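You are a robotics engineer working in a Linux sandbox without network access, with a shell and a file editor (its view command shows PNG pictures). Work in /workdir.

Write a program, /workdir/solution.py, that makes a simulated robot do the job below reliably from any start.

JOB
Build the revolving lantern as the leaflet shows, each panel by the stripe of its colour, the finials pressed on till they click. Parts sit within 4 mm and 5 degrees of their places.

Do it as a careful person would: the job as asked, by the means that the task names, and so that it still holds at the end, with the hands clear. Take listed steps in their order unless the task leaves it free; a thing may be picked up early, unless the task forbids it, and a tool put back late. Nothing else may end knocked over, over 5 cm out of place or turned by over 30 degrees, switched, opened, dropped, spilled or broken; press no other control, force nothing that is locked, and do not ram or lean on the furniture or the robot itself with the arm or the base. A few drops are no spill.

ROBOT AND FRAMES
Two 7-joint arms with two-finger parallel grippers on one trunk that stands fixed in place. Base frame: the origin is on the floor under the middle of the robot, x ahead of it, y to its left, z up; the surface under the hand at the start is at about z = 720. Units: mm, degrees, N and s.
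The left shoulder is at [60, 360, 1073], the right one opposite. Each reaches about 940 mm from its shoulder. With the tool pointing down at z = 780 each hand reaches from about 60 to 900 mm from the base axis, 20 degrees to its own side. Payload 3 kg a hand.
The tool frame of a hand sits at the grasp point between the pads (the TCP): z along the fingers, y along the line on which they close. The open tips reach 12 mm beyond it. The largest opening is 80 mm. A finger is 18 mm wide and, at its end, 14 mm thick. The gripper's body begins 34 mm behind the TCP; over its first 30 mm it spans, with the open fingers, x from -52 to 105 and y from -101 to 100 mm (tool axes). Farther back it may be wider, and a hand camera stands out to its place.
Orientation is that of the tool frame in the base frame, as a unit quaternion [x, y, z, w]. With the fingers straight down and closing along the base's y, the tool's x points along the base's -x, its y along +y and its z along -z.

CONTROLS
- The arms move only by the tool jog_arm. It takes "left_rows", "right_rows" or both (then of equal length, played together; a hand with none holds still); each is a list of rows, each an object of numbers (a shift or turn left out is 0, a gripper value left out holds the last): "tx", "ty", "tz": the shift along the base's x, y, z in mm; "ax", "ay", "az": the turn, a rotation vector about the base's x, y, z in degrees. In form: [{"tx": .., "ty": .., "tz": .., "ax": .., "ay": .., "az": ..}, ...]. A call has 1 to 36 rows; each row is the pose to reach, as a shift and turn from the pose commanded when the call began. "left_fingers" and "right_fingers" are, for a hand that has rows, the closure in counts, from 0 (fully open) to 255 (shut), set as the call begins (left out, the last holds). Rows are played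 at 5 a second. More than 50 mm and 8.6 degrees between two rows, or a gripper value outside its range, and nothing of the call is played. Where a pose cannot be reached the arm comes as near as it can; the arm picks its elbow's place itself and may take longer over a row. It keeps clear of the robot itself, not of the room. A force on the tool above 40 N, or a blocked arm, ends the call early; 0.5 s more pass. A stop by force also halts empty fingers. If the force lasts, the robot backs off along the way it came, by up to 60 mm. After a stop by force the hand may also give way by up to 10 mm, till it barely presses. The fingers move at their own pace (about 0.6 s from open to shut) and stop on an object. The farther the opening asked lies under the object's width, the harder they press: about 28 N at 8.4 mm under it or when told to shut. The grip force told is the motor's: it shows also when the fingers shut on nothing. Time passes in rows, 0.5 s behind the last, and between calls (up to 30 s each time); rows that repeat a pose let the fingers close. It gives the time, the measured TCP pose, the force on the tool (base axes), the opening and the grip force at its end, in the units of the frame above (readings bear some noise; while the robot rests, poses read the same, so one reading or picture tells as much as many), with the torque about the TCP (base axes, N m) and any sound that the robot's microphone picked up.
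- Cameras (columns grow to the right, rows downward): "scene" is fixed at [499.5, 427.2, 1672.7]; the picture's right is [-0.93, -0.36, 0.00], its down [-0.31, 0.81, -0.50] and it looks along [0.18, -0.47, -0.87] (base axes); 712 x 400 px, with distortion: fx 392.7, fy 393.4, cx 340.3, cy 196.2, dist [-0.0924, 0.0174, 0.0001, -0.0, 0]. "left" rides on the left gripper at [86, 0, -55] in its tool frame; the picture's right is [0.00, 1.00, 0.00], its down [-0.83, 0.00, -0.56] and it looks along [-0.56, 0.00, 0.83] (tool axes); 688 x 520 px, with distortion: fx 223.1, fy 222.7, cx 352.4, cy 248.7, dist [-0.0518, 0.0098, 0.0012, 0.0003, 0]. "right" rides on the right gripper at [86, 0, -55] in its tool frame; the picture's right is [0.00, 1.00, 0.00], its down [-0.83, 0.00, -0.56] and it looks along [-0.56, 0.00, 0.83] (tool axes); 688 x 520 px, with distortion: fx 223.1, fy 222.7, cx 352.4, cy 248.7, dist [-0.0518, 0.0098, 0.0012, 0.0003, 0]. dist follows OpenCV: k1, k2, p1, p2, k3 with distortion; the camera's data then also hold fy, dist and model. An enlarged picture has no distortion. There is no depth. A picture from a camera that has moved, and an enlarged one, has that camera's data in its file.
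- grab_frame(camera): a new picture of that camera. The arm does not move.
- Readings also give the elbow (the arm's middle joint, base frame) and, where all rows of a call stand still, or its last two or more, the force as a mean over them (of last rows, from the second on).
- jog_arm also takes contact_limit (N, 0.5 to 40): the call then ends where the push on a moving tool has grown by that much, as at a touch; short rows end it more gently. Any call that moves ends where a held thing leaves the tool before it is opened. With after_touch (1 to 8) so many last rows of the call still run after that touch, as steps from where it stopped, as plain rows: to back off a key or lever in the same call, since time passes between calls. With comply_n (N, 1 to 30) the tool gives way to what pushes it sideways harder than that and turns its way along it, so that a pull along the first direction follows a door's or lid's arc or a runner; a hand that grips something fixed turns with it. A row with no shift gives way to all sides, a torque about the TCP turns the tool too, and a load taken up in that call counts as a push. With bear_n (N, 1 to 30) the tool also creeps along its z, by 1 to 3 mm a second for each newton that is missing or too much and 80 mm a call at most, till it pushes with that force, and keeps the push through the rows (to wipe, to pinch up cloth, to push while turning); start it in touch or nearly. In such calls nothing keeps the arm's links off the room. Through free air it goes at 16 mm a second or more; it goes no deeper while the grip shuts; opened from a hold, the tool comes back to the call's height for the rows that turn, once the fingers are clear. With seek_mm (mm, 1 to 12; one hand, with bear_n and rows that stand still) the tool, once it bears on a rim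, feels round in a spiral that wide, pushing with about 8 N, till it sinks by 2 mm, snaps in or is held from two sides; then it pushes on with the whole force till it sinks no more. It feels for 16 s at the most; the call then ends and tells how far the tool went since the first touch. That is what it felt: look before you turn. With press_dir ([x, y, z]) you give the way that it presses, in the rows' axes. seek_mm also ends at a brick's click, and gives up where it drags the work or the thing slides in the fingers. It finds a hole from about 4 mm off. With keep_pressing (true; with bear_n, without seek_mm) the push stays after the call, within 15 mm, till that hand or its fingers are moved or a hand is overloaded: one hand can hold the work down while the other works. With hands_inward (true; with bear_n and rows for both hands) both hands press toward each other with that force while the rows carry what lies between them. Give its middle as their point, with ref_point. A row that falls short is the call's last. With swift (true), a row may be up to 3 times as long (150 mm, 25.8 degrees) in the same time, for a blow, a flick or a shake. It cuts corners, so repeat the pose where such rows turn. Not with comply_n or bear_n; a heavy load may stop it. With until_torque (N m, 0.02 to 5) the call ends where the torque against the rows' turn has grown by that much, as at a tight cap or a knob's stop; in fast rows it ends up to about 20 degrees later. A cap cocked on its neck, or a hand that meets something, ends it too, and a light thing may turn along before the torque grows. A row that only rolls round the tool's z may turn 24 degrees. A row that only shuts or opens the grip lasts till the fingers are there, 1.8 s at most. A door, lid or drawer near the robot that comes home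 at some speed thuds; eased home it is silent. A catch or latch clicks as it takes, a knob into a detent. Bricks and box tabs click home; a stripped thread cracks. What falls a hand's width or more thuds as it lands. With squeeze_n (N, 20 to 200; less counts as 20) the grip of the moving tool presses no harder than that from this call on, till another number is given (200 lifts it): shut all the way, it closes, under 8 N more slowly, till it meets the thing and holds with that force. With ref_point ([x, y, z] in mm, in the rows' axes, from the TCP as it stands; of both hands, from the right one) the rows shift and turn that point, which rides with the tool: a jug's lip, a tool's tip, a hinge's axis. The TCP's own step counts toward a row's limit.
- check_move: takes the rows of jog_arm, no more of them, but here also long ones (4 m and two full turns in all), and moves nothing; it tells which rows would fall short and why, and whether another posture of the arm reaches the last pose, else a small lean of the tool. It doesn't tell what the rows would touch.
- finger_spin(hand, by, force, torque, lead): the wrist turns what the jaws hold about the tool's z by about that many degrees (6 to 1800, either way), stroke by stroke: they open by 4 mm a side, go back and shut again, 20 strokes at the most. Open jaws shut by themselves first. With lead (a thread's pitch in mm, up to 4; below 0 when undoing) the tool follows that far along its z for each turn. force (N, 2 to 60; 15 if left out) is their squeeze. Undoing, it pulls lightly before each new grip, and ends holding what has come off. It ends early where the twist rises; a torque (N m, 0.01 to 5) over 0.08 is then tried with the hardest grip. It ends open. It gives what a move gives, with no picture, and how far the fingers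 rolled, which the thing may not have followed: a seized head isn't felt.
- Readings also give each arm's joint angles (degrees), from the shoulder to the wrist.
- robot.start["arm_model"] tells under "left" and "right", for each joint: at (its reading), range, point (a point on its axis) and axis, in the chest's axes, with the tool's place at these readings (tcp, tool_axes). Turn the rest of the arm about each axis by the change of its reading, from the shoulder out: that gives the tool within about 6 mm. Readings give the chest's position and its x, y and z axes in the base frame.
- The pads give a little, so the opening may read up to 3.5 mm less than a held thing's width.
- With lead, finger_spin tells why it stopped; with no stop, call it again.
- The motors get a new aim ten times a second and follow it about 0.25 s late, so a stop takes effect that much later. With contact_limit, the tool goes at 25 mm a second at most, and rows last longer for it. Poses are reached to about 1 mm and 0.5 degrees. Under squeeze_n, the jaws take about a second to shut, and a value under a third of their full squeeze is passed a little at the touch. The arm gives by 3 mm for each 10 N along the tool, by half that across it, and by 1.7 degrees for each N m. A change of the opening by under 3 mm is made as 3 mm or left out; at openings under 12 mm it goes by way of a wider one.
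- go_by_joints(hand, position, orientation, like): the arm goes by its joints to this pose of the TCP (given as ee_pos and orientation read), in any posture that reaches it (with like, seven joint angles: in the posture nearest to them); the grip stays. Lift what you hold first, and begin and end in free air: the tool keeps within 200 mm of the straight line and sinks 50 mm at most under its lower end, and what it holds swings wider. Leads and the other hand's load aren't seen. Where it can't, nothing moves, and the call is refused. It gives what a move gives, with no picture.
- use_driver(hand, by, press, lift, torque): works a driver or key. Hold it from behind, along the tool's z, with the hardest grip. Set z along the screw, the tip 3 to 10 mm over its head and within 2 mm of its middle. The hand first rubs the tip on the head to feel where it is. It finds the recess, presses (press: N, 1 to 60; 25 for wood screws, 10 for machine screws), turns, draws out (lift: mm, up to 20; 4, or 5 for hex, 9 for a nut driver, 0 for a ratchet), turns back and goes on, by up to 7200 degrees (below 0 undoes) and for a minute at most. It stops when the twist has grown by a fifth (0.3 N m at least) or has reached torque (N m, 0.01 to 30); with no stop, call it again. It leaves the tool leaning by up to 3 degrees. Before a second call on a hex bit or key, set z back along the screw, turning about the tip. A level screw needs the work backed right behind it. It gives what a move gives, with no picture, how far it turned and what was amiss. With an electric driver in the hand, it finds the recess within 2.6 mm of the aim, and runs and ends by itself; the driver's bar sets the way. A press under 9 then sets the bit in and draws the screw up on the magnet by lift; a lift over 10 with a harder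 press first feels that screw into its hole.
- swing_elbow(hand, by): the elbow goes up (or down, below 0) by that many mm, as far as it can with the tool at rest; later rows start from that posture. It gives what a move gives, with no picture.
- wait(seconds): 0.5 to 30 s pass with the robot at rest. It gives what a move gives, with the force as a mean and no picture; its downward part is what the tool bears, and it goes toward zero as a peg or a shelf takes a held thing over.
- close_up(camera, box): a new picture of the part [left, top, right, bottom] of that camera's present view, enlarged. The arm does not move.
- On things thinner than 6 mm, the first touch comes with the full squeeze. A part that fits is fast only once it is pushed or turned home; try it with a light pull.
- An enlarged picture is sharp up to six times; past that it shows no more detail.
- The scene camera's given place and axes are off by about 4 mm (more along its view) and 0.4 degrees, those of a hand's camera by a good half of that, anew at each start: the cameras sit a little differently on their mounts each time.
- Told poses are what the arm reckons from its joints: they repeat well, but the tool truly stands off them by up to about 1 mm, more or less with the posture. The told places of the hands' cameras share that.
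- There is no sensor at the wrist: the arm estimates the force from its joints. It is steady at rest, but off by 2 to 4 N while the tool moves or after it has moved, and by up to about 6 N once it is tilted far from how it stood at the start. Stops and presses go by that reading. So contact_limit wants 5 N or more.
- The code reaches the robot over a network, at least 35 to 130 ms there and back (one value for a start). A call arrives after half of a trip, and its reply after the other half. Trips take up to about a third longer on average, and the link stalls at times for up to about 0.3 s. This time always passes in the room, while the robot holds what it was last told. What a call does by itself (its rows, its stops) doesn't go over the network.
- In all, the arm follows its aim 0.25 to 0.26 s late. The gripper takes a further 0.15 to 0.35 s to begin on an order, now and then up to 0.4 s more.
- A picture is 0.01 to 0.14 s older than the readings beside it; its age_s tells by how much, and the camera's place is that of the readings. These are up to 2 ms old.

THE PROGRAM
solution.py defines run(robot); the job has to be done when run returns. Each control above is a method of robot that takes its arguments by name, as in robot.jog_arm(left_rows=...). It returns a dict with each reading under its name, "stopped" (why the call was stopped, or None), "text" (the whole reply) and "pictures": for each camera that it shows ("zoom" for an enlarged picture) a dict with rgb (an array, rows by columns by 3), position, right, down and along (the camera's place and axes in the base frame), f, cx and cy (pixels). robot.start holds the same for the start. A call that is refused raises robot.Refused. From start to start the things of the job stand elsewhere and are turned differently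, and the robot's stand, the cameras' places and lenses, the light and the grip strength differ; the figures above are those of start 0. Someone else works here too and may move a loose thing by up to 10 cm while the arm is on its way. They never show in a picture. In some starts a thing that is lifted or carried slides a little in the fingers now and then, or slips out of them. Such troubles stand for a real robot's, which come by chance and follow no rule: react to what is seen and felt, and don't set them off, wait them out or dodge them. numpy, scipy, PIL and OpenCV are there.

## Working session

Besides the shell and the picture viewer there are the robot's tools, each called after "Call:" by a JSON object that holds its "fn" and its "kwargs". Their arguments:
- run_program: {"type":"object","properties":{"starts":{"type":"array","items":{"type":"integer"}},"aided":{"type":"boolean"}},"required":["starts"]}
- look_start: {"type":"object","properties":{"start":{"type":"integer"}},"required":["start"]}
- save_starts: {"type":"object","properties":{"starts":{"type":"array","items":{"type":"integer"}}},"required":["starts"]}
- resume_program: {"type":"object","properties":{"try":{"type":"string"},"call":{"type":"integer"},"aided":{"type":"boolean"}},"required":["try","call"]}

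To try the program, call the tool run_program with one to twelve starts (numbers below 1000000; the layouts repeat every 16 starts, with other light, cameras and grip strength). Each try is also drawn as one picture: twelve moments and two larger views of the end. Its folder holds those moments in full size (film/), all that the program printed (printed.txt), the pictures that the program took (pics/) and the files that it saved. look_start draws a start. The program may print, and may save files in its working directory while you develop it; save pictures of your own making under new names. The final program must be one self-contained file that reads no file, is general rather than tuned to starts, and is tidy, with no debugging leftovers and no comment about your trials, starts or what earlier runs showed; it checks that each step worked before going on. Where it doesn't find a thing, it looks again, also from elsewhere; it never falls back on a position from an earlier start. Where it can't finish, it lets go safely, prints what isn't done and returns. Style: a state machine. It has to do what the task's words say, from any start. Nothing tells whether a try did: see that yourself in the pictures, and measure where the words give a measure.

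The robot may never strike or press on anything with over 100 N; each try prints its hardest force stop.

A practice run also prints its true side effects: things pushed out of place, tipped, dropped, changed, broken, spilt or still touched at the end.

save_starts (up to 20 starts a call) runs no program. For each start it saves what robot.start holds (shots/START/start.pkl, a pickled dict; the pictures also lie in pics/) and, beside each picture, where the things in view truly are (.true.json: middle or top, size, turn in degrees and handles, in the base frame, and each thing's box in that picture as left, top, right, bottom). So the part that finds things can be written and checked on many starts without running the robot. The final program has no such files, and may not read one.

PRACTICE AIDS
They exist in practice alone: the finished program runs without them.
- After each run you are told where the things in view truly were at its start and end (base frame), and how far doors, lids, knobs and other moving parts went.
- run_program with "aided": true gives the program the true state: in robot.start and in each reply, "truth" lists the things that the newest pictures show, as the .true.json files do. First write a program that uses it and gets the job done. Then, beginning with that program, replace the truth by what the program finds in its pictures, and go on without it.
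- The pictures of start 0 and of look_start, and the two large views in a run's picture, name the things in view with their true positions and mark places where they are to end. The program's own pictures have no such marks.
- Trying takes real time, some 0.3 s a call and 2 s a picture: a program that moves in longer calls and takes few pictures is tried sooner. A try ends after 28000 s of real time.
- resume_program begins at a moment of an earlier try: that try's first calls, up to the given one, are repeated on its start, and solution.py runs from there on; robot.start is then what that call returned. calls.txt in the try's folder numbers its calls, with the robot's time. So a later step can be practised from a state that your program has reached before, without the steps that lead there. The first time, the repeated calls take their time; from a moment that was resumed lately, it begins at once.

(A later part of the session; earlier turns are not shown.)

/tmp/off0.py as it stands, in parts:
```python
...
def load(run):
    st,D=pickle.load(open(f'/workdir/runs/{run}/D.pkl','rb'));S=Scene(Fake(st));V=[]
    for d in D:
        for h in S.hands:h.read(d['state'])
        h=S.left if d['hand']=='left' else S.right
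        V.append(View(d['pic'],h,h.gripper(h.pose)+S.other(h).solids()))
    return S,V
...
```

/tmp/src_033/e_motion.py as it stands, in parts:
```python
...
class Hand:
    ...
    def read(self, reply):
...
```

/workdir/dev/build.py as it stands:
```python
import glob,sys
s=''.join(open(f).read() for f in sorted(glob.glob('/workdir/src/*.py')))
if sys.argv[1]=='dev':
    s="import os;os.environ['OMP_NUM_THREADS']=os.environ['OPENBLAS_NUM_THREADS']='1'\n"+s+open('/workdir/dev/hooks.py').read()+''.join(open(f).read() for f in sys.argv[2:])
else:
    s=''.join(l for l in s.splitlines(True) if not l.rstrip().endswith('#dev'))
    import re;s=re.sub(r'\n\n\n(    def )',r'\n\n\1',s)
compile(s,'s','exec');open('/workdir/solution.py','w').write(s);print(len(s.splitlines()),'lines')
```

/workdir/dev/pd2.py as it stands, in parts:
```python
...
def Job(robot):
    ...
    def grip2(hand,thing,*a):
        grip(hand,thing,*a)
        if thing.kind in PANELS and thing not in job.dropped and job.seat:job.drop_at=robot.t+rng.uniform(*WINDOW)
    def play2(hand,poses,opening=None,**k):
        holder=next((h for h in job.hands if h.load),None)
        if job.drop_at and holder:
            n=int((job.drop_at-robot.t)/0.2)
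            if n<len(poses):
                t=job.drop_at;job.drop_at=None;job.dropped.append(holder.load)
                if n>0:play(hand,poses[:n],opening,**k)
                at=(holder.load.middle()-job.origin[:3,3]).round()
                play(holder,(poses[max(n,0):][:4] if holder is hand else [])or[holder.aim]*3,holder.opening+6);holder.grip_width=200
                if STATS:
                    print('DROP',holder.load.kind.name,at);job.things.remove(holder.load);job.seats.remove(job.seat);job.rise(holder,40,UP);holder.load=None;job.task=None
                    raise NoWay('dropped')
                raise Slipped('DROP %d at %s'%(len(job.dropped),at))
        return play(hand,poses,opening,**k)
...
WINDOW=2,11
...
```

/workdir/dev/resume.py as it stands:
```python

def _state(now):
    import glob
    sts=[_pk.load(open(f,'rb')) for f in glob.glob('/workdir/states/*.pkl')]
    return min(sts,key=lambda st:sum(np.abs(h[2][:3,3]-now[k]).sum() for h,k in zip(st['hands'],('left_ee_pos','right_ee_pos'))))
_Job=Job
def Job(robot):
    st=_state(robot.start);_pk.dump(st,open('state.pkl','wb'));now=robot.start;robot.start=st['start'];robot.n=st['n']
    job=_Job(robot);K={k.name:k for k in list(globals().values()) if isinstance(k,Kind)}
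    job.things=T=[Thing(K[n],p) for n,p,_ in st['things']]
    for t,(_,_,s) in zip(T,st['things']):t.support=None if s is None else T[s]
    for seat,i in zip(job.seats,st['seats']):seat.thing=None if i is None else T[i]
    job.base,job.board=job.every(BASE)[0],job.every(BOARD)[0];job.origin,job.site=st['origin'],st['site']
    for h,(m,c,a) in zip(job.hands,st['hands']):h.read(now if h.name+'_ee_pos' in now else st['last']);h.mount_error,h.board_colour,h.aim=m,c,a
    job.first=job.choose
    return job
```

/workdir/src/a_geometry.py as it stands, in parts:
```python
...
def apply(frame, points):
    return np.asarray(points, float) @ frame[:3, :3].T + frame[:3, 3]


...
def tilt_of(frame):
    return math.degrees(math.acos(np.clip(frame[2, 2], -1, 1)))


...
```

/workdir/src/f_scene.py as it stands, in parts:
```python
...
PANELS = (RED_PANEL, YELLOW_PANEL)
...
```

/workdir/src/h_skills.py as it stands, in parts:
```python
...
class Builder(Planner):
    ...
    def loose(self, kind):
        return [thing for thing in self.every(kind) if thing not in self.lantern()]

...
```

```bash
cd /workdir && sed -i 's/^WINDOW=.*/WINDOW=1.5,5/; s/^STATS=.*/STATS=0/' dev/pd2.py && python dev/build.py dev dev/resume.py dev/pd2.py && cat dev/hooks.py | head -70
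```

```text
2947 lines


import pickle as _pk, time as _tm, os as _os
np.set_printoptions(suppress=True, precision=1, linewidth=250)
def _overlay(view,things,solids):
    im=view.rgb.copy()
    for t in things:
        if t.kind.edges is None:continue
        tr=Trace(view,t,solids,1.0)
        if not tr.count:continue
        off,cl=tr.match(1.0);g=cl*np.exp(-.5*off**2/(.35**2+tr.grain**2))
        for p,q in zip(view.project(tr.points)[0],g): cv2.circle(im,(int(p[0]*16),int(p[1]*16)),24,(0,255,0) if q>.4 else (0,80,255),-1,cv2.LINE_AA,4)
    return im
class _Logged:
    def __init__(s,r): s.r=r;s.start=r.start;s.Refused=r.Refused;s.n=0;s.f=open('replies.pkl','wb');_pk.dump(r.start,s.f);s.t=0
    def __getattr__(s,name):
        def f(**k):
            try: reply=getattr(s.r,name)(**k)
            except s.r.Refused as e:
                _pk.dump((name,k,str(e)),s.f);raise
            s.n+=1;s.t=reply.get('time_s',s.t)
            slim=dict(reply);slim['pictures']={c:{a:b for a,b in p.items() if a!='rgb'} for c,p in reply.get('pictures',{}).items()}
            _pk.dump((name,k,slim),s.f);s.f.flush()
            if reply.get('stopped') or reply.get('heard'): _LOG.write('   #%d %s stopped=%.70s heard=%s\n'%(s.n,name,reply.get('stopped'),reply.get('heard')))
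            return reply
        return f
_LOG=None
def _note(self,what,thing=None,views=(),things=None,plan=None,reply=None,**k):
    n=getattr(self.robot,'n',0);B=self.origin[:3,3] if self.origin is not None else 0
    if what=='state':
        if k['name'] in('recover','unblock','finish','push_back'):_LOG.write('#%d %s\n'%(n,k['name']))
        return
    out=['#%d'%n,what]
    if thing is not None and what in('task','find','found','aside','around'): out+=[thing.kind.name,thing.middle()-B,'tilt %.0f'%tilt_of(thing.pose)]
    if plan: out+=[plan.hand.name,'c%.1f'%plan.cost,'to',plan.place.frame[:3,3]-B,'tilt %.0f'%tilt_of(plan.place.frame),'z',plan.pick.tool[:3,2]*10,plan.place.tool[:3,2]*10,'t=%.0f real=%.0f cpu=%.0f'%(self.robot.t,_tm.time()-_T0,_tm.process_time())]
    for a,b in k.items(): out+=[a,'%.2f'%b if isinstance(b,float) else b]
    if reply is not None: out+=['F',np.array(reply[self.task.hand.name+'_ft_force'])]
    _LOG.write(' '.join(map(str,out))+'\n');_LOG.flush()
    if views:
        _os.makedirs('ov',exist_ok=True)
        cv2.imwrite('ov/%03d_%s.jpg'%(n,what),np.hstack([cv2.resize(_overlay(v,things or [thing],self.solids()+thing.solids()),(800,600),interpolation=cv2.INTER_AREA) for v in views])[...,::-1])
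Scene.note=_note
def run(robot):
    global _LOG,_T0
    _LOG=open('log.txt','w');_T0=_tm.time();_p=print
    globals()['print']=lambda *a:(_p(*a),_LOG.write('#%d PRINT %s\n'%(job.robot.n,' '.join(map(str,a)))),_LOG.flush())
    job=Job(_Logged(robot));job.run();_LOG.write('end t=%.0f real=%.0f cpu=%.0f\n'%(job.robot.t,_tm.time()-_T0,_tm.process_time()));_LOG.close()
```

Call:
{"fn": "resume_program", "kwargs": {"try": "028_start76", "call": 318}}

```text
start 76: the program ran to its end; ended at 976 s after 241 calls; force stops 0; side effects: none; picture: runs/034_start76/film.png
truly, at the start (base frame, mm): lantern post middle [615.0, 170.0, 811.0], turned -90.0 degrees; red lantern panel middle [782.0, -405.0, 791.0], turned -90.0 degrees; lantern post middle [615.0, 120.0, 811.0], turned -90.0 degrees; yellow lantern panel middle [717.0, -405.0, 791.0], turned -90.0 degrees; lantern post middle [615.0, 70.0, 811.0], turned -90.0 degrees; red lantern panel middle [717.0, -542.0, 791.0], turned -90.0 degrees; lantern post middle [615.0, 20.0, 811.0], turned -90.0 degrees; yellow lantern panel middle [782.0, -542.0, 791.0], turned -90.0 degrees; battery tea light middle [562.0, -120.0, 749.0], turned 178.0 degrees; battery tea light middle [548.0, -239.0, 744.0], turned -28.0 degrees; lantern spindle middle [615.0, 220.0, 791.0], turned -90.0 degrees; carp carousel middle [838.0, -402.0, 766.0], turned -161.0 degrees; lantern crown middle [760.0, 90.0, 744.0], turned -90.0 degrees; gilt finial middle [637.0, -118.0, 741.0], turned -148.0 degrees; gilt finial middle [610.0, -150.0, 744.0], turned -90.0 degrees; gilt finial middle [649.0, -222.0, 741.0], turned 175.0 degrees
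truly, at the end (base frame, mm): lantern post middle [702.0, -122.0, 819.0], turned -90.0 degrees; red lantern panel middle [852.0, -404.0, 733.0], turned -90.0 degrees; lantern post middle [818.0, -238.0, 819.0], turned 179.0 degrees; yellow lantern panel middle [761.0, -123.0, 819.0], turned 0.0 degrees; lantern post middle [818.0, -122.0, 819.0], turned 179.0 degrees; red lantern panel middle [818.0, -180.0, 819.0], turned -90.0 degrees; lantern post middle [702.0, -238.0, 819.0], turned -90.0 degrees; yellow lantern panel middle [875.0, -467.0, 736.0], turned -62.0 degrees; battery tea light middle [759.0, -150.0, 771.0], turned 173.0 degrees; battery tea light middle [759.0, -211.0, 771.0], turned -171.0 degrees; lantern spindle middle [760.0, -180.0, 798.0], turned -55.0 degrees; carp carousel middle [760.0, -180.0, 838.0], turned -113.0 degrees; lantern crown middle [760.0, 90.0, 744.0], turned -90.0 degrees; gilt finial middle [576.0, -312.0, 744.0], turned -106.0 degrees; gilt finial middle [610.0, -150.0, 744.0], turned -90.0 degrees; gilt finial middle [686.0, 218.0, 744.0], turned 32.0 degrees
Trouble: DROP 1 at [ -41. -363.   99.].
Trouble: DROP 2 at [  24. -225.   99.].
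Trouble: DROP 3 at [ -5. -70. 269.].
Trouble: the fingers didn't close on a red panel.
Trouble: DROP 4 at [  25. -362.   99.].
Trouble: no yellow panel can be brought to its place.
Trouble: no yellow panel can be brought to its place.
Trouble: no yellow panel can be brought to its place.
Not in place: yellow panel, red panel.
```

```bash
cd /workdir; cut -c1-260 runs/034_start76/log.txt
```

```text
#320 task red panel [ -42.2 -362.8   59. ] tilt 2 right c4.7 to [58.3  0.7 28.6] tilt 0 z [-0.3  3.4 -9.4] [ 0.   3.4 -9.4] t=0 real=0 cpu=1
#323 confirm quality 0.75 moved [-0.1 -0.1  0.2]
#325 grip width 2.40
#327 PRINT Trouble: DROP 1 at [ -41. -363.   99.].
#327 recover
#338 find red panel [ -28.3 -345.3  236.5] tilt 2 quality 0.00
#338 find red panel [  -9.4 -363.    63.6] tilt 38 score 0.88 quality 0.88
#338 found red panel [  -9.4 -363.    63.6] tilt 38 q 0.88
#347 around red panel [  24.  -225.2   59.4] tilt 2 q 0.86 n 2
#347 around red panel [  -8.4 -363.6   64.5] tilt 38 q 0.86 n 2
#347 around yellow panel [ -42.  -225.3   57. ] tilt 2 q 0.79 n 2
#347 around yellow panel [  24.9 -363.1   58.5] tilt 5 q 0.62 n 1
#347 task red panel [  22.4 -225.3   59.1] tilt 1 right c5.9 to [58.3  0.7 28.6] tilt 0 z [-0.2 -1.8 -9.8] [ 0.   1.7 -9.8] t=602 real=76 cpu=12
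#350 confirm quality 0.58 moved [1.4 0.8 0.1]
#352 grip width 2.40
#354 PRINT Trouble: DROP 2 at [  24. -225.   99.].
#354 recover
#365 find red panel [  24.2 -225.4  269.7] tilt 2 quality 0.00
#365 find red panel [  93.4 -223.6    1.3] tilt 90 score 0.87 quality 0.89
#365 found red panel [  93.4 -223.6    1.3] tilt 90 q 0.89
#374 around red panel [  -8.1 -363.4   64.4] tilt 38 q 0.86 n 2
#374 around red panel [  94.3 -224.2    1.4] tilt 90 q 0.91 n 2
#374 around yellow panel [ -41.  -224.9   58.7] tilt 2 q 0.82 n 2
#374 around yellow panel [  25.6 -363.2   58.7] tilt 4 q 0.64 n 1
#374 around finial [-182.1 -131.9   12.5] tilt 0 q 0.85 n 2
#374 task yellow panel [ -43.2 -225.6   58.3] tilt 2 right c1.6 to [ 0.3 58.6 28.4] tilt 0 z [ -0.3  -0.  -10. ] [  0.  -0. -10.] t=651 real=148 cpu=25
#377 elbow by 21.71 left 4.11
#378 confirm quality 0.46 moved [ 1.7  0.8 -0.1]
#380 grip width 2.40
   #383 jog_arm stopped=None heard=thud
#383 PRINT Trouble: DROP 3 at [ -5. -70. 269.].
#383 recover
#394 find yellow panel [  0.7  24.4 271.5] tilt 1 quality 0.00
#394 find yellow panel [  1.8 -36.3  98.4] tilt 172 score 0.65 quality 0.71
#394 found yellow panel [  1.8 -36.3  98.4] tilt 172 q 0.71
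#401 elbow by 64.20 left 8.35
#404 around yellow panel [  3.  -36.6  98.8] tilt 172 q 0.75 n 2
#404 around crown [  1.8 270.9  11.4] tilt 0 q 0.70 n 2
#404 around finial [-148.    29.7   11.9] tilt 1 q 0.77 n 2
#404 around finial [-181.6 -132.4   12.5] tilt 0 q 0.92 n 2
#404 around finial [-163.   118.7   12.4] tilt 1 q 0.83 n 2
#404 task yellow panel [  1.8 -36.3  98.4] tilt 172 right c4.1 to [ 0.3 58.6 28.4] tilt 0 z [ 3.7 -3.6 -8.6] [ 5.   0.  -8.6] t=707 real=223 cpu=35
#407 elbow by 109.99 left 7.24
#408 confirm quality 0.56 moved [-0.7  0.2  0.1]
#410 grip width 2.40
#416 gauge q 0.70 fq 0.74 own [-0.7  0.2  0.6  0.1  0.7  0.2] whole [-0.1 -1.  -0.9  0.1] slid 0.00
#420 gauge q 0.70 fq 0.76 own [-0.  -0.2 -0.  -0.1 -0.1 -0. ] whole [ 0.2  0.2  0.  -0. ] slid 0.00
#423 lined off [-0.1  0.5  0.5] turn [ 0.  -0.4 -0.3]
#426 gauge q 0.71 fq 0.75 own [-0.1 -0.1 -0.1 -0.1 -0.  -0.1] whole [ 0.1  0.1  0.1 -0.1] slid 0.00
#426 enter depth 4.51 F [0.2 0.3 1.1]
#428 lower left [ 0.2 -0.6  0.2]
#432 gauge q 0.61 fq 0.72 own [ 0.2 -1.1 -0.6  0.1 -0.   0.3] whole [0.4 0.5 0.  0. ] slid 0.00
#432 inspect off 1.28 turned 0.33 at [ 0.2 57.  27.4]
#432 unblock
#432 task red panel [  -9.4 -363.    63.6] tilt 38 right c4.3 to [ -45.4 -400.2   17. ] tilt 38 z [ 5.   0.  -8.7] [ 5.   0.  -8.7] t=754 real=315 cpu=43
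#435 confirm quality 0.80 moved [-0.1 -0.3  0.4]
   #439 jog_arm stopped=stopped in row 8 (right hand): the force on the tool changed by as muc heard=None
#439 push off [ -0.4 -21.4  -3. ] way [  0.2 -36.7  -0. ] F [0.2 2.3 0.5]
#451 find red panel [  -9.5 -373.9   64.1] tilt 38 quality 0.88
#451 found red panel [  -9.5 -373.9   64.1] tilt 38 q 0.88
#462 around red panel [  93.4 -224.9    1.4] tilt 90 q 0.89 n 2
#462 around red panel [  -9.3 -374.4   65.2] tilt 38 q 0.78 n 2
#462 around yellow panel [  24.8 -363.4   59.1] tilt 5 q 0.79 n 1
#462 task red panel [  -9.5 -373.9   64.1] tilt 38 right c17.0 to [-57.2  -0.2  67.8] tilt 0 z [ -0.   0. -10.] [  0.  -0. -10.] t=817 real=375 cpu=54
#464 confirm quality 0.87 moved [-0.4 -0.5 -0.6]
#467 grip width 0.00
#468 PRINT Trouble: the fingers didn't close on a red panel.
#468 recover
#478 find red panel [ -11.6 -377.3   59.6] tilt 46 quality 0.26
#478 find red panel [ -40.4 -375.9   59. ] tilt 5 score 0.86 quality 0.88
#478 found red panel [ -40.4 -375.9   59. ] tilt 5 q 0.88
#486 around red panel [  92.6 -224.7    1.4] tilt 90 q 0.88 n 2
#486 around red panel [ -40.2 -375.9   59.3] tilt 5 q 0.87 n 2
#486 around yellow panel [  24.7 -363.    58.8] tilt 5 q 0.80 n 2
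#486 task red panel [ -40.4 -375.9   59. ] tilt 5 right c7.1 to [58.8 -0.  27.9] tilt 0 z [ -0.8   0.  -10. ] [  0.  -0. -10.] t=858 real=424 cpu=62
#489 confirm quality 0.55 moved [ 0.4  0.1 -0. ]
#491 grip width 2.40
#498 gauge q 0.70 fq 0.75 own [ 3.1  1.   0.   0.1 -0.2  0.1] whole [ 0.1  1.1 -0.2  0.1] slid 0.00
#502 gauge q 0.73 fq 0.73 own [-1.4  0.3  0.4 -0.   0.1 -0.2] whole [ 0.2 -0.4  0.  -0. ] slid 0.00
#505 lined off [-0.6 -0.1  0.7] turn [ 0.3 -0.1 -0. ]
#508 gauge q 0.73 fq 0.72 own [ 0.2 -0.   0.2  0.   0.1  0. ] whole [ 0.  -0.1 -0.  -0. ] slid 0.00
#508 enter depth 4.94 F [-1.5  0.3  1. ]
#510 lower left [-0.   0.6  0.6]
#514 gauge q 0.57 fq 0.71 own [-0.2  0.   0.2  0.1  0.1  0.2] whole [ 0.2  0.2  0.2 -0.1] slid 0.53
#514 inspect off 0.27 turned 0.20 at [57.7  0.1 28.2]
#514 task yellow panel [  22.7 -362.6   58.2] tilt 2 right c1.4 to [  1.2 -57.4  28.2] tilt 0 z [ -0.3  -0.  -10. ] [ -0.  -0. -10.] t=905 real=487 cpu=66
#518 confirm quality 0.58 moved [1.5 0.8 0.7]
#520 grip width 2.40
#522 PRINT Trouble: DROP 4 at [  25. -362.   99.].
#522 recover
#533 find yellow panel [  34.6 -255.1  149.6] tilt 11 quality 0.08
#533 find yellow panel [ 116.9 -286.7    3.8] tilt 91 score 0.72 quality 0.81
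#533 found yellow panel [ 116.9 -286.7    3.8] tilt 91 q 0.81
#542 around red panel [  94.7 -224.3    1.6] tilt 90 q 0.88 n 2
#542 around yellow panel [ 118.2 -286.8    4.1] tilt 90 q 0.78 n 2
#542 around finial [-182.  -132.1   12.9] tilt 1 q 0.84 n 2
#542 unblock
#542 PRINT Trouble: no yellow panel can be brought to its place.
#542 recover
#551 find yellow panel [ 116.9 -287.5    4.4] tilt 91 quality 0.84
#551 found yellow panel [ 116.9 -287.5    4.4] tilt 91 q 0.84
#551 unblock
#551 PRINT Trouble: no yellow panel can be brought to its place.
#551 recover
#560 find yellow panel [ 116.5 -287.5    4.2] tilt 91 quality 0.83
#560 found yellow panel [ 116.5 -287.5    4.2] tilt 91 q 0.83
#560 unblock
#560 PRINT Trouble: no yellow panel can be brought to its place.
#560 finish
#561 PRINT Not in place: yellow panel, red panel.
end t=976 real=565 cpu=79
```

View /workdir/runs/034_start76/film.png

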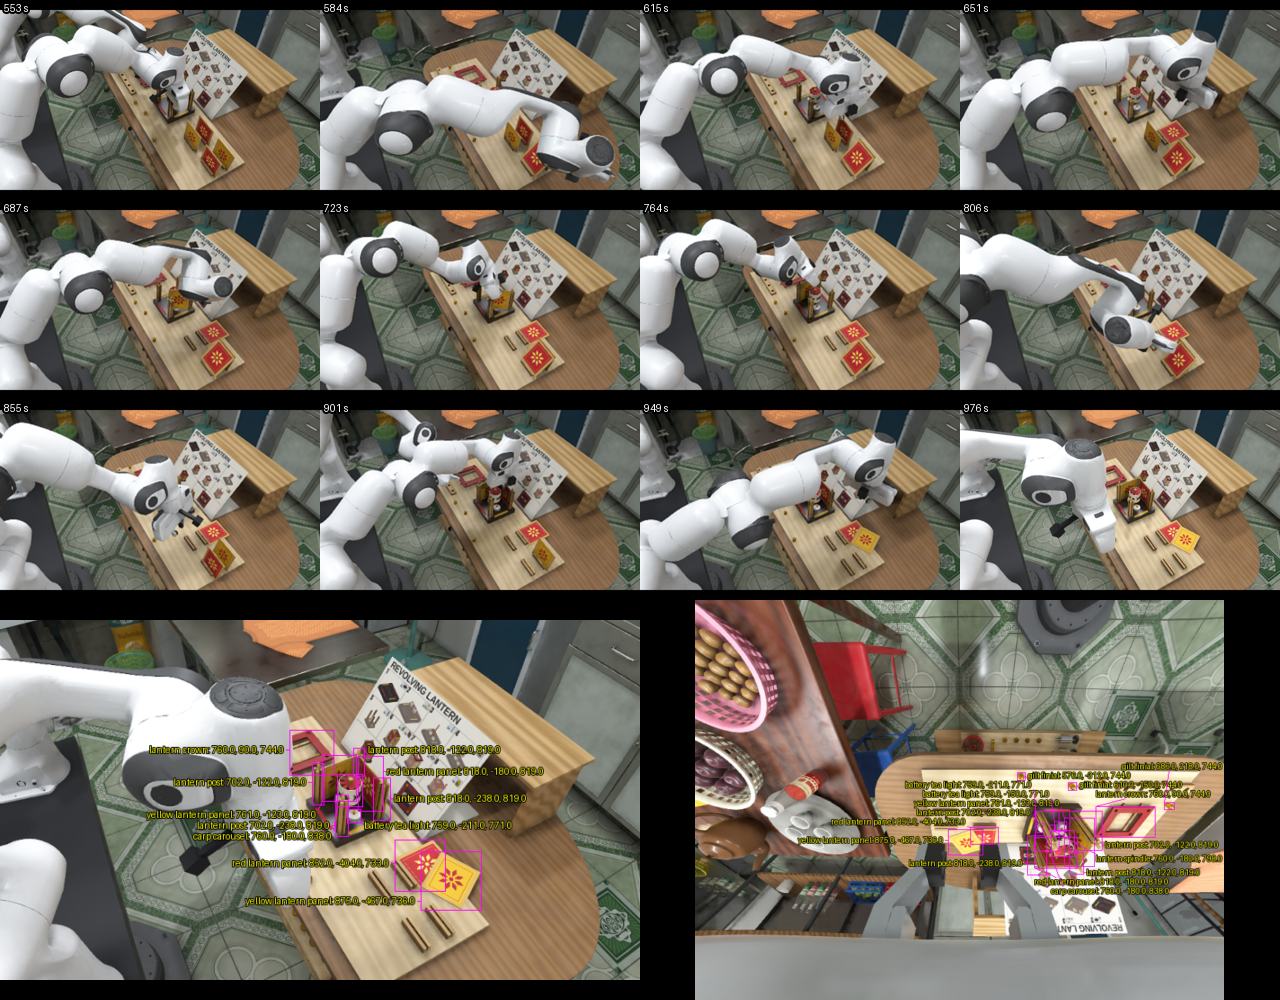

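```bash
cd /workdir && grep -il "slip\|left the" runs/0{1,2}*/printed.txt | wc -l; for f in runs/02[0-8]*/log.txt runs/01[5-9]*/log.txt; do grep -B7 -A6 -i "PRINT.*\(slipped\|has left\|fallen out\)" $f 2>/dev/null | grep -i "task\|grip w\|PRINT\|found\|jog_arm" | cut -c1-150 | sed "s|^|$(basename $(dirname $f)) |"; done | head -120; grep -n "Slipped" src/*.py
```

```text
17
022_start45 #57 grip width 16.60 off [ 0.1 -0.2 -0.5]
022_start45 #64 task finial [-108.3 -100.8    8.6] tilt 86 right c15.8 to [-122.  -180.2    3. ] tilt 14 z [ 6.1  2.4 -7.5] [ 5.  -1.3 -8.6] t=150 real=395 cpu=63
022_start45 #70 grip width 16.60 off [-0.1 -0.2 -0. ]
022_start45    #74 jog_arm stopped=stopped in row 2 (right hand): the held thing left the tool; the comma heard=None
022_start45 #74 PRINT Trouble: a finial has slipped out of the fingers.
022_start45 #86 found finial [-170.6 -196.     6.5] tilt 87 q 0.82
022_start48 #51 task finial [-113.1    7.3    8. ] tilt 86 left c11.1 to [-169.8  -90.6    9. ] tilt 87 z [  0.1   0.6 -10. ] [ -0.5   0.  -10. ] t=124 real=532 c
022_start48 #54 task finial [-110.     8.6    9.8] tilt 88 left c9.1 to [-169.8  -90.6    9. ] tilt 87 z [  0.2   0.4 -10. ] [ -0.5   0.  -10. ] t=160 real=663 cp
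022_start48 #58 grip width 24.40 off [-0.2 -0.7 -0.2]
022_start48    #60 jog_arm stopped=stopped in row 5 (left hand): the held thing left the tool; the comman heard=thud
022_start48 #60 PRINT Trouble: a finial has slipped out of the fingers.
022_start48 #72 found finial [-121.    -6.5    7.8] tilt 87 q 0.83
022_start50 #414 task crown [  0.6 270.3  11.6] tilt 0 left c1.7 to [-29.3  -0.5 147.6] tilt 0 z [ -0.1  -0.  -10. ] [  0.   0. -10.] t=704 real=1308 cpu=119
022_start50 #421 grip width 25.10 off [-0.   0.2  0.5]
022_start50    #422 jog_arm stopped=stopped in row 5 (left hand): the held thing left the tool; the comman heard=None
022_start50 #422 PRINT Trouble: a crown has slipped out of the fingers.
022_start50 #433 found crown [ -3.7 269.6  11.7] tilt 0 q 0.77
022_start50 #441 task crown [ -3.7 269.6  11.7] tilt 0 left c2.1 to [-29.3  -0.5 147.6] tilt 0 z [  0.  -0. -10.] [  0.   0. -10.] t=746 real=1368 cpu=125
022_start52 #29 task finial [-125.3  -70.2    8. ] tilt 86 right c11.1 to [-182.6  -21.7    2.1] tilt 8 z [ 2.1 -2.9 -9.3] [ 7.3 -4.2 -5.4] t=33 real=149 cpu=23
022_start52 #35 grip width 16.20 off [-0.1  0.1  0.9]
022_start52    #37 jog_arm stopped=stopped in row 12 (right hand): the held thing left the tool; the comm heard=thud
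022_start52 #37 PRINT Trouble: a finial has slipped out of the fingers.
022_start52 #48 found finial [-198.9 -102.4    7.7] tilt 86 q 0.87
022_start53 #229 task post [-145.   249.7   78.7] tilt 0 right c1.6 to [13.6 57.4  8.3] tilt 0 z [-0.   1.8 -9.8] [ 1.7  0.  -9.9] t=466 real=956 cpu=127
022_start53 #234 grip width 18.70 off [0.5 0.1 0. ]
022_start53    #236 jog_arm stopped=stopped in row 12 (right hand): the held thing left the tool; the comm heard=thud
022_start53 #236 PRINT Trouble: a post has slipped out of the fingers.
022_start53 #248 found post [-44.9 133.9  77.5] tilt 0 q 0.70
022_start55 #28 task finial [-121.4   93.2    8.2] tilt 85 left c15.5 to [-182.5   60.6    2.1] tilt 8 z [-4.2 -0.6 -9.1] [ 6.8  3.9 -6.2] t=30 real=170 cpu=27
022_start55 #32 grip width 16.00 off [-0.3 -0.   0.1]
022_start55    #34 jog_arm stopped=stopped in row 16 (left hand): the held thing left the tool; the comma heard=None
022_start55 #34 PRINT Trouble: a finial has slipped out of the fingers.
022_start55 #46 found finial [-144.7  119.3    8.6] tilt 90 q 0.83
025_start56 #243 task post [-145.9  250.7   79.4] tilt 1 right c3.1 to [  3.  -58.    7.8] tilt 0 z [ 0.   5.  -8.7] [ 5.  -0.  -8.7] t=455 real=806 cpu=99
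025_start56 #248 grip width 18.50 off [0.2 0.2 0.3]
025_start56    #250 jog_arm stopped=stopped in row 8 (right hand): the held thing left the tool; the comma heard=thud
025_start56 #250 PRINT Trouble: a post has slipped out of the fingers.
025_start56 #263 found post [-60.9 255.7  25.9] tilt 90 q 0.70
025_start57 #185 found red panel [ -49.8 -362.    57.1] tilt 5 q 0.69
025_start57 #194 found yellow panel [ -32.4 -411.1   55.1] tilt 17 q 0.66
025_start57 #194 task carousel [  93.5 -346.3   33.5] tilt 0 right c2.6 to [-41.9   0.2  71.8] tilt 0 z [ 4.8 -1.2 -8.7] [ 4.7  1.7 -8.7] t=343 real=581 cpu=64
025_start57 #198 grip width 11.90 off [ 0.5 -0.2  2. ]
025_start57    #200 jog_arm stopped=stopped in row 7 (right hand): the held thing left the tool; the comma heard=thud
025_start57 #200 PRINT Trouble: a carousel has slipped out of the fingers.
025_start57 #210 found carousel [  79.7 -253.3   33.1] tilt 1 q 0.73
025_start62 #279 task post [-144.9  349.9   78.8] tilt 0 right c2.0 to [-101.1  -58.7    7.4] tilt 0 z [ 1.7  0.1 -9.9] [ 1.8 -0.  -9.8] t=507 real=950 cpu=100
025_start62 #284 grip width 18.80 off [-0.   0.7 -0.2]
025_start62    #285 jog_arm stopped=stopped in row 5 (right hand): the held thing left the tool; the comma heard=None
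025_start62 #285 PRINT Trouble: a post has slipped out of the fingers.
025_start62 #297 found post [-145.2  349.2   79.1] tilt 0 q 0.78
025_start67 #458 task yellow panel [ -32.2 -311.5   54.9] tilt 17 right c5.1 to [-34.5 -45.1  28.2] tilt 0 z [ 2.8  0.  -9.6] [ -0.  -0. -10.] t=882 real=1688 cpu
025_start67 #463 grip width 2.50 off [ 1.  -0.2 -0. ]
025_start67    #465 jog_arm stopped=stopped in row 18 (right hand): the held thing left the tool; the comm heard=thud
025_start67 #465 PRINT Trouble: a yellow panel has slipped out of the fingers.
025_start67 #476 found yellow panel [-41.2 -86.   59. ] tilt 1 q 0.73
025_start70 #59 grip width 16.30 off [-0.1 -0.1 -0.1]
025_start70 #66 task finial [-104.7    6.3    8.6] tilt 87 right c10.7 to [-170.  -230.5    9.1] tilt 87 z [  0.5   0.2 -10. ] [ -0.5   0.  -10. ] t=125 real=240 
025_start70 #70 grip width 16.50 off [-0.1 -0.3  0. ]
025_start70    #72 jog_arm stopped=stopped in row 9 (right hand): the held thing left the tool; the comma heard=thud
025_start70 #72 PRINT Trouble: a finial has slipped out of the fingers.
025_start70 #83 found finial [-90.7 -55.6   6.7] tilt 89 q 0.80
028_start76 #162 task carousel [  78.5 -221.9   33.5] tilt 1 right c2.9 to [ 0.4 -0.3 72.2] tilt 0 z [ -0.1   0.1 -10. ] [ -0.  -0. -10.] t=331 real=606 cpu=76
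028_start76 #167 grip width 12.00 off [0.7 0.1 1.7]
028_start76    #169 jog_arm stopped=stopped in row 4 (right hand): the held thing left the tool; the comma heard=None
028_start76 #169 PRINT Trouble: a carousel has slipped out of the fingers.
028_start76 #178 found carousel [  71.8 -173.8   32. ] tilt 1 q 0.80
028_start76 #403 task red panel [  22.4 -225.3   59.1] tilt 1 right c2.3 to [-57.6   0.3  28. ] tilt 0 z [ -0.2  -0.  -10. ] [  0.   0. -10.] t=694 real=1246 cpu=
028_start76 #408 grip width 2.40 off [-0.7 -0.2 -0.3]
028_start76    #410 jog_arm stopped=stopped in row 18 (right hand): the held thing left the tool; the comm heard=None
028_start76 #410 PRINT Trouble: a red panel has slipped out of the fingers.
028_start76 #421 found red panel [-11.5 -82.5  56.3] tilt 18 q 0.89
028_start79 #224 task post [-145.6  200.9   78.8] tilt 0 right c1.5 to [ 17.6 -58.4   6.1] tilt 0 z [-0.1  1.7 -9.8] [ 1.8 -0.  -9.8] t=418 real=815 cpu=106
028_start79 #229 grip width 18.70 off [-0.4  0.7 -0.8]
028_start79    #231 jog_arm stopped=stopped in row 8 (right hand): the held thing left the tool; the comma heard=thud
028_start79 #231 PRINT Trouble: a post has slipped out of the fingers.
028_start79 #243 found post [-93.3 144.6  77.7] tilt 0 q 0.77
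017_start24 #65 grip width 16.60 off [-0.2  0.1 -0.4]
017_start24 #72 task base [ 0.1  0.  14. ] tilt 0 right c2.2 to [-58.   0.   0.] tilt 0 z [ 3.4 -0.  -9.4] [ 3.4 -0.  -9.4] t=153 real=222 cpu=46
017_start24 #76 grip width 24.40 off [0.7 1.1 3.3]
017_start24    #77 jog_arm stopped=stopped in row 6 (right hand): the force on the tool passed its limit  heard=None
017_start24 #77 PRINT Trouble: a base has slipped out of the fingers.
017_start24 #93 task base [-11.    1.8  14.5] tilt 0 right c1.7 to [-58.   0.   0.] tilt 0 z [ 3.4  0.  -9.4] [ 3.4 -0.  -9.4] t=186 real=258 cpu=47
017_start24 #97 grip width 24.40 off [0.8 1.  3.2]
017_start24    #98 jog_arm stopped=stopped in row 5 (right hand): the held thing left the tool; the comma heard=None
017_start24 #98 PRINT Trouble: a base has slipped out of the fingers.
017_start24 #114 task base [-21.5   1.2  14.5] tilt 0 right c1.7 to [-58.   0.   0.] tilt 0 z [ 3.4 -0.  -9.4] [ 3.4 -0.  -9.4] t=220 real=300 cpu=48
017_start24 #118 grip width 0.00 off [ 1.1 -0.1  5.4]
017_start24 #119 PRINT Trouble: the fingers didn't close on a base.
018_start17 #255 task post [-144.3  350.8   79.3] tilt 0 right c2.7 to [-94.5 -58.1   7.9] tilt 0 z [ 5.   0.2 -8.7] [ 5.  -0.1 -8.6] t=410 real=1145 cpu=54
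018_start17 #260 grip width 18.90 off [ 0.3 -0.  -0.8]
018_start17    #262 jog_arm stopped=stopped in row 9 (right hand): the held thing left the tool; the comma heard=thud
018_start17 #262 PRINT Trouble: a post has slipped out of the fingers.
019_start36 #190 task post [-145.5  200.2   78.4] tilt 0 right c1.5 to [57.8 57.9  7.9] tilt 0 z [ 0.   1.8 -9.8] [ 1.7  0.  -9.9] t=368 real=777 cpu=99
019_start36 #195 grip width 18.80 off [0.2 0.5 0.4]
019_start36    #197 jog_arm stopped=stopped in row 4 (right hand): the held thing left the tool; the comma heard=None
019_start36 #197 PRINT Trouble: a post has slipped out of the fingers.
019_start36 #208 found post [-96.  240.3   8.2] tilt 90
019_start36 #208 task post [-144.5  300.2   79.2] tilt 0 right c3.4 to [57.8 57.9  7.9] tilt 0 z [ 0.3  3.4 -9.4] [-0.   3.5 -9.4] t=394 real=832 cpu=109
019_start37 #465 task crown [  1.3 269.7  11.3] tilt 0 left c7.3 to [-42.8   2.1 147.2] tilt 0 z [-0.1 -3.4 -9.4] [-0.  -3.4 -9.4] t=865 real=1660 cpu=159
019_start37 #471 grip width 25.40 off [ 0.  -0.3  0.6]
019_start37    #472 jog_arm stopped=stopped in row 5 (left hand): the held thing left the tool; the comman heard=None
019_start37 #472 PRINT Trouble: a crown has slipped out of the fingers.
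019_start37 #483 found crown [  0.5 269.3  11.6] tilt 0
019_start37 #483 task crown [  0.5 269.3  11.6] tilt 0 left c8.3 to [-42.8   2.1 147.2] tilt 0 z [ 0.   3.4 -9.4] [ 3.4  0.  -9.4] t=894 real=1702 cpu=165
019_start37 #488 grip width 25.40 off [-0.2  0.1  0.4]
src/e_motion.py:22:class Slipped(Trouble):
src/e_motion.py:158:                raise Slipped(f"a {hand.load.kind.name} has slipped out of the fingers")
```

```bash
cd /workdir && python dev/calls.py 034_start76 144 151 200 2>&1 | cut -c1-400; cat dev/calls.py; ls runs/034_start76/ov | tr '\n' ' '
```

```text
145 jog right 7 [ -0.3  -0.4 -40.6  -0.    0.1  -0. ] {'t_limit': 8.0} [ 778.1 -607.4  841.3] F [-0.6  1.4  1.2] w 30.0  
      time_s: 829.3 | left_ee_pos: [420.4, 469.8, 1120.0] | left_orientation: [0.001, 1.0, 0.001, 0.0] | left_ft_force: [0.8, 0.5, 0.4] | left_ft_torque: [-0.05, 0.04, 0.02] | left_gripper_width: 34.3 | left_gripper_fo
146 jog right 24 [-73.1  -0.3  17.6   0.    0.    0. ] {'t_limit': 14.0} [ 705.3 -607.5  859.3] F [ 0.2 -0.1  1.3] w 30.0  
      time_s: 834.7 | left_ee_pos: [420.3, 469.8, 1119.9] | left_orientation: [0.001, 1.0, 0.001, 0.0] | left_ft_force: [0.4, 0.3, 0.2] | left_ft_torque: [-0.02, 0.04, 0.06] | left_gripper_width: 34.3 | left_gripper_fo
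147 jog right 1 [0. 0. 0. 0. 0. 0.] {'fingers': 255} [ 705.9 -607.5  862.3] F [ 0.1 -0.1  3.3] w 0.0  
      time_s: 835.8 | left_ee_pos: [420.3, 469.8, 1119.9] | left_orientation: [0.001, 1.0, 0.001, 0.0] | left_ft_force: [0.5, 0.9, -0.4] | left_mean force: [0.5, 0.57, -0.06] | left_ft_torque: [-0.06, 0.07, 0.04] | lef
148 jog right 1 [0. 0. 0. 0. 0. 0.] {'fingers': 159} [ 705.9 -607.4  862.5] F [-0.2 -0.4 -1. ] w 30.0  
      time_s: 837.4 | left_ee_pos: [420.4, 469.8, 1119.9] | left_orientation: [0.001, 1.0, 0.001, 0.0] | left_ft_force: [0.6, 0.9, -0.2] | left_mean force: [0.58, 0.85, -0.4] | left_ft_torque: [-0.08, 0.1, 0.03] | left
149 jog right 5 [ 0.   0.  36.8  0.   0.   0. ] {'t_limit': 14.0} [ 704.9 -607.5  895.8] F [-1.8 -0.2 -1.7] w 30.0  
      time_s: 839.5 | left_ee_pos: [420.4, 469.7, 1119.9] | left_orientation: [0.001, 1.0, 0.001, 0.0] | left_ft_force: [0.5, 0.8, -0.4] | left_ft_torque: [-0.06, 0.08, 0.04] | left_gripper_width: 34.3 | left_gripper_f
150 jog right 8 [-13.   99.6   6.1  -7.2 -19.4 -40.7]  [ 691.2 -507.6  902.7] F [ 0.4 -0.8  0. ] w 30.0  
      time_s: 841.7 | left_ee_pos: [420.2, 470.0, 1119.9] | left_orientation: [0.001, 1.0, 0.001, 0.0] | left_ft_force: [0.8, 0.7, 1.0] | left_ft_torque: [-0.06, 0.1, 0.03] | left_gripper_width: 34.3 | left_gripper_for
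# python dev/calls.py RUN A B : the calls from A to B
exec(open('/workdir/dev/replay.py').read())
r=[x for x in records(sys.argv[1])[1:] if not isinstance(x[2],str)]
for i in range(int(sys.argv[2]),min(len(r),int(sys.argv[3]))+1):
    nm,k,rep=r[i-1]
    if nm in('close_up','check_move'):continue
    h='left' if 'left_rows' in k or k.get('hand')=='left' else 'right';rows=k.get(h+'_rows',[{}])
    print(i,nm[:3],h,len(rows),np.array(list(rows[-1].values())),{a[-7:]:b for a,b in k.items() if 'rows' not in a} or '',np.array(rep[h+'_ee_pos']),'F',np.array(rep[h+'_ft_force']),'w',rep[h+'_gripper_width'],(rep['stopped'] or '')[:60].replace('stopped in ',''),rep.get('heard') or '')
    if len(sys.argv)>4:print('     ',rep['text'][:int(sys.argv[4])].replace('\n',' | '))
323_confirm.jpg 338_found.jpg 350_confirm.jpg 365_found.jpg 378_confirm.jpg 394_found.jpg 408_confirm.jpg 416_gauge.jpg 420_gauge.jpg 426_gauge.jpg 432_gauge.jpg 435_confirm.jpg 451_found.jpg 464_confirm.jpg 478_found.jpg 489_confirm.jpg 498_gauge.jpg 502_gauge.jpg 508_gauge.jpg 514_gauge.jpg 518_confirm.jpg 533_found.jpg 551_found.jpg 560_found.jpg 
```

```bash
cd /workdir && python - <<'E'
s=open('dev/pd2.py').read()
s=s.replace("job.drop_at=robot.t+rng.uniform(*WINDOW)","job.drop_at=rng.uniform(*WINDOW)")
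s=s.replace("""        if job.drop_at and holder:
            n=int((job.drop_at-robot.t)/0.2)
""","""        if job.drop_at and holder is hand:
            n=next((i for i,p in enumerate(poses) if apply(p@hand.hold,hand.load.kind.middle)[1]-job.origin[1,3]>job.drop_at),999)
""")
s=s.replace("WINDOW=1.5,5","WINDOW=-215,-85")
s=s.replace("job.dropped.append(holder.load)","job.dropped.append(holder.load);job.last=holder.load")
s=s.replace("thing not in job.dropped and job.seat:","thing not in job.dropped and job.seat and not any(tilt_of(p.pose)>20 and p is not thing for k in PANELS for p in job.loose(k)):")
open('dev/pd2.py','w').write(s)
E
grep -n "pd2\|seed\|SEED" dev/replay.py; python dev/build.py dev dev/resume.py dev/pd2.py
```

```text
37:        G['SEED']=int(open(f'/workdir/runs/{run}/seed').read());t=full[full.index('\n_Job0='):];exec(t[:t.index('\nSEED=')]+'\n'+t[t.index('\nWINDOW='):],G)
2947 lines
```

Call:
{"fn": "resume_program", "kwargs": {"try": "028_start76", "call": 318}}

```text
start 76: the program ran to its end; ended at 790 s after 147 calls; force stops 0; side effects: none; picture: runs/035_start76/film.png
truly, at the start (base frame, mm): lantern post middle [615.0, 170.0, 811.0], turned -90.0 degrees; red lantern panel middle [782.0, -405.0, 791.0], turned -90.0 degrees; lantern post middle [615.0, 120.0, 811.0], turned -90.0 degrees; yellow lantern panel middle [717.0, -405.0, 791.0], turned -90.0 degrees; lantern post middle [615.0, 70.0, 811.0], turned -90.0 degrees; red lantern panel middle [717.0, -542.0, 791.0], turned -90.0 degrees; lantern post middle [615.0, 20.0, 811.0], turned -90.0 degrees; yellow lantern panel middle [782.0, -542.0, 791.0], turned -90.0 degrees; battery tea light middle [562.0, -120.0, 749.0], turned 178.0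 degrees; battery tea light middle [548.0, -239.0, 744.0], turned -28.0 degrees; lantern spindle middle [615.0, 220.0, 791.0], turned -90.0 degrees; carp carousel middle [838.0, -402.0, 766.0], turned -161.0 degrees; lantern crown middle [760.0, 90.0, 744.0], turned -90.0 degrees; gilt finial middle [637.0, -118.0, 741.0], turned -148.0 degrees; gilt finial middle [610.0, -150.0, 744.0], turned -90.0 degrees; gilt finial middle [649.0, -222.0, 741.0], turned 175.0 degrees
truly, at the end (base frame, mm): lantern post middle [702.0, -122.0, 819.0], turned -90.0 degrees; red lantern panel middle [818.0, -181.0, 819.0], turned 90.0 degrees; lantern post middle [818.0, -238.0, 819.0], turned 178.0 degrees; yellow lantern panel middle [760.0, -122.0, 819.0], turned -1.0 degrees; lantern post middle [818.0, -122.0, 819.0], turned 180.0 degrees; red lantern panel middle [868.0, -416.0, 733.0], turned -176.0 degrees; lantern post middle [702.0, -238.0, 819.0], turned -90.0 degrees; yellow lantern panel middle [760.0, -237.0, 819.0], turned 0.0 degrees; battery tea light middle [759.0, -150.0, 771.0], turned 173.0 degrees; battery tea light middle [759.0, -211.0, 771.0], turned -171.0 degrees; lantern spindle middle [760.0, -180.0, 798.0], turned -56.0 degrees; carp carousel middle [760.0, -180.0, 838.0], turned -114.0 degrees; lantern crown middle [760.0, 90.0, 744.0], turned -90.0 degrees; gilt finial middle [576.0, -312.0, 744.0], turned -106.0 degrees; gilt finial middle [610.0, -150.0, 744.0], turned -90.0 degrees; gilt finial middle [686.0, 218.0, 744.0], turned 32.0 degrees
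Trouble: DROP 1 at [  37. -191.  244.].
Trouble: no red panel can be brought to its place.
Trouble: no red panel can be brought to its place.
Trouble: no red panel can be brought to its place.
Trouble: no red panel can be brought to its place.
Not in place: red panel.
```

```bash
cd /workdir && sed -i 's/tilt_of(p.pose)>20 and p is not thing/tilt_of(p.pose)>20 and p.middle()[0]<job.origin[0,3]+70 and p is not thing/; s/^WINDOW=.*/WINDOW=-165,-85/' dev/pd2.py && python dev/build.py dev dev/resume.py dev/pd2.py
```

```text
2947 lines
```

Call:
{"fn": "resume_program", "kwargs": {"try": "028_start76", "call": 318}}

```text
start 76: the program ran to its end; ended at 980 s after 239 calls; force stops 0; side effects: none; picture: runs/036_start76/film.png
truly, at the start (base frame, mm): lantern post middle [615.0, 170.0, 811.0], turned -90.0 degrees; red lantern panel middle [782.0, -405.0, 791.0], turned -90.0 degrees; lantern post middle [615.0, 120.0, 811.0], turned -90.0 degrees; yellow lantern panel middle [717.0, -405.0, 791.0], turned -90.0 degrees; lantern post middle [615.0, 70.0, 811.0], turned -90.0 degrees; red lantern panel middle [717.0, -542.0, 791.0], turned -90.0 degrees; lantern post middle [615.0, 20.0, 811.0], turned -90.0 degrees; yellow lantern panel middle [782.0, -542.0, 791.0], turned -90.0 degrees; battery tea light middle [562.0, -120.0, 749.0], turned 178.0 degrees; battery tea light middle [548.0, -239.0, 744.0], turned -28.0 degrees; lantern spindle middle [615.0, 220.0, 791.0], turned -90.0 degrees; carp carousel middle [838.0, -402.0, 766.0], turned -161.0 degrees; lantern crown middle [760.0, 90.0, 744.0], turned -90.0 degrees; gilt finial middle [637.0, -118.0, 741.0], turned -148.0 degrees; gilt finial middle [610.0, -150.0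, 744.0], turned -90.0 degrees; gilt finial middle [649.0, -222.0, 741.0], turned 175.0 degrees
truly, at the end (base frame, mm): lantern post middle [704.0, -124.0, 819.0], turned -87.0 degrees; red lantern panel middle [822.0, -176.0, 819.0], turned 93.0 degrees; lantern post middle [826.0, -233.0, 819.0], turned -177.0 degrees; yellow lantern panel middle [761.0, -121.0, 819.0], turned 3.0 degrees; lantern post middle [819.0, -118.0, 819.0], turned -177.0 degrees; red lantern panel middle [846.0, -352.0, 733.0], turned -174.0 degrees; lantern post middle [709.0, -239.0, 819.0], turned -87.0 degrees; yellow lantern panel middle [768.0, -237.0, 819.0], turned 3.0 degrees; battery tea light middle [762.0, -149.0, 771.0], turned 175.0 degrees; battery tea light middle [765.0, -210.0, 771.0], turned -168.0 degrees; lantern spindle middle [764.0, -179.0, 798.0], turned -53.0 degrees; carp carousel middle [764.0, -179.0, 838.0], turned -111.0 degrees; lantern crown middle [760.0, 90.0, 744.0], turned -90.0 degrees; gilt finial middle [576.0, -312.0, 744.0], turned -106.0 degrees; gilt finial middle [610.0, -150.0, 744.0], turned -90.0 degrees; gilt finial middle [686.0, 218.0, 744.0], turned 32.0 degrees
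Trouble: DROP 1 at [  53. -113.  247.].
Trouble: DROP 2 at [  51. -135.  248.].
Trouble: the lantern isn't where it was.
Trouble: DROP 3 at [  26. -120.  215.].
Trouble: no red panel can be brought to its place.
Trouble: no red panel can be brought to its place.
Trouble: no red panel can be brought to its place.
Trouble: no red panel can be brought to its place.
Not in place: red panel.
```

Call:
{"fn": "resume_program", "kwargs": {"try": "028_start74", "call": 291}}

```text
start 74: the program ran to its end; ended at 1615 s after 614 calls; force stops 0; side effects: none; picture: runs/037_start74/film.png
truly, at the start (base frame, mm): lantern post middle [615.0, 170.0, 811.0], turned -90.0 degrees; red lantern panel middle [782.0, -405.0, 791.0], turned -90.0 degrees; lantern post middle [615.0, 120.0, 811.0], turned -90.0 degrees; yellow lantern panel middle [717.0, -405.0, 791.0], turned -90.0 degrees; lantern post middle [615.0, 70.0, 811.0], turned -90.0 degrees; red lantern panel middle [717.0, -542.0, 791.0], turned -90.0 degrees; lantern post middle [615.0, 20.0, 811.0], turned -90.0 degrees; yellow lantern panel middle [782.0, -542.0, 791.0], turned -90.0 degrees; battery tea light middle [547.0, -294.0, 743.0], turned 32.0 degrees; battery tea light middle [547.0, -460.0, 743.0], turned 32.0 degrees; lantern spindle middle [615.0, 220.0, 791.0], turned -90.0 degrees; carp carousel middle [585.0, -540.0, 766.0], turned -141.0 degrees; lantern crown middle [760.0, 90.0, 744.0], turned -90.0 degrees; gilt finial middle [626.0, -98.0, 741.0], turned 173.0 degrees; gilt finial middle [612.0, -168.0, 741.0], turned -135.0 degrees; gilt finial middle [618.0, -214.0, 741.0], turned 146.0 degrees
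truly, at the end (base frame, mm): lantern post middle [689.0, -144.0, 819.0], turned -174.0 degrees; red lantern panel middle [787.0, -305.0, 756.0], turned -20.0 degrees; lantern post middle [817.0, -243.0, 819.0], turned -174.0 degrees; yellow lantern panel middle [747.0, -137.0, 819.0], turned 6.0 degrees; lantern post middle [723.0, -305.0, 762.0], turned 74.0 degrees; red lantern panel middle [667.0, -215.0, 758.0], turned -86.0 degrees; lantern post middle [804.0, -131.0, 819.0], turned -174.0 degrees; yellow lantern panel middle [827.0, -326.0, 757.0], turned -106.0 degrees; battery tea light middle [757.0, -225.0, 771.0], turned 32.0 degrees; battery tea light middle [750.0, -165.0, 771.0], turned 104.0 degrees; lantern spindle middle [753.0, -195.0, 798.0], turned -50.0 degrees; carp carousel middle [753.0, -195.0, 838.0], turned -101.0 degrees; lantern crown middle [760.0, 90.0, 744.0], turned -90.0 degrees; gilt finial middle [578.0, -72.0, 744.0], turned -166.0 degrees; gilt finial middle [578.0, -138.0, 744.0], turned -179.0 degrees; gilt finial middle [575.0, -206.0, 744.0], turned 110.0 degrees
Trouble: DROP 1 at [  50. -112.  246.].
Trouble: the lantern isn't where it was.
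Trouble: DROP 2 at [  37. -155.  259.].
Trouble: the yellow panel has turned in the fingers.
Trouble: a yellow panel doesn't go into its seat.
Trouble: the lantern isn't where it was.
Trouble: the fingers didn't close on a red panel.
Trouble: the fingers met something on the way to a red panel.
Trouble: the lantern isn't where it was.
Trouble: the fingers met something on the way to a yellow panel.
Trouble: the fingers met something on the way to a yellow panel.
Trouble: the fingers met something on the way to a yellow panel.
Trouble: the fingers met something on the way to a yellow panel.
Trouble: the fingers met something on the way to a yellow panel.
Trouble: the fingers met something on the way to a yellow panel.
Trouble: the fingers met something on the way to a yellow panel.
Not in place: red panel, yellow panel.
```

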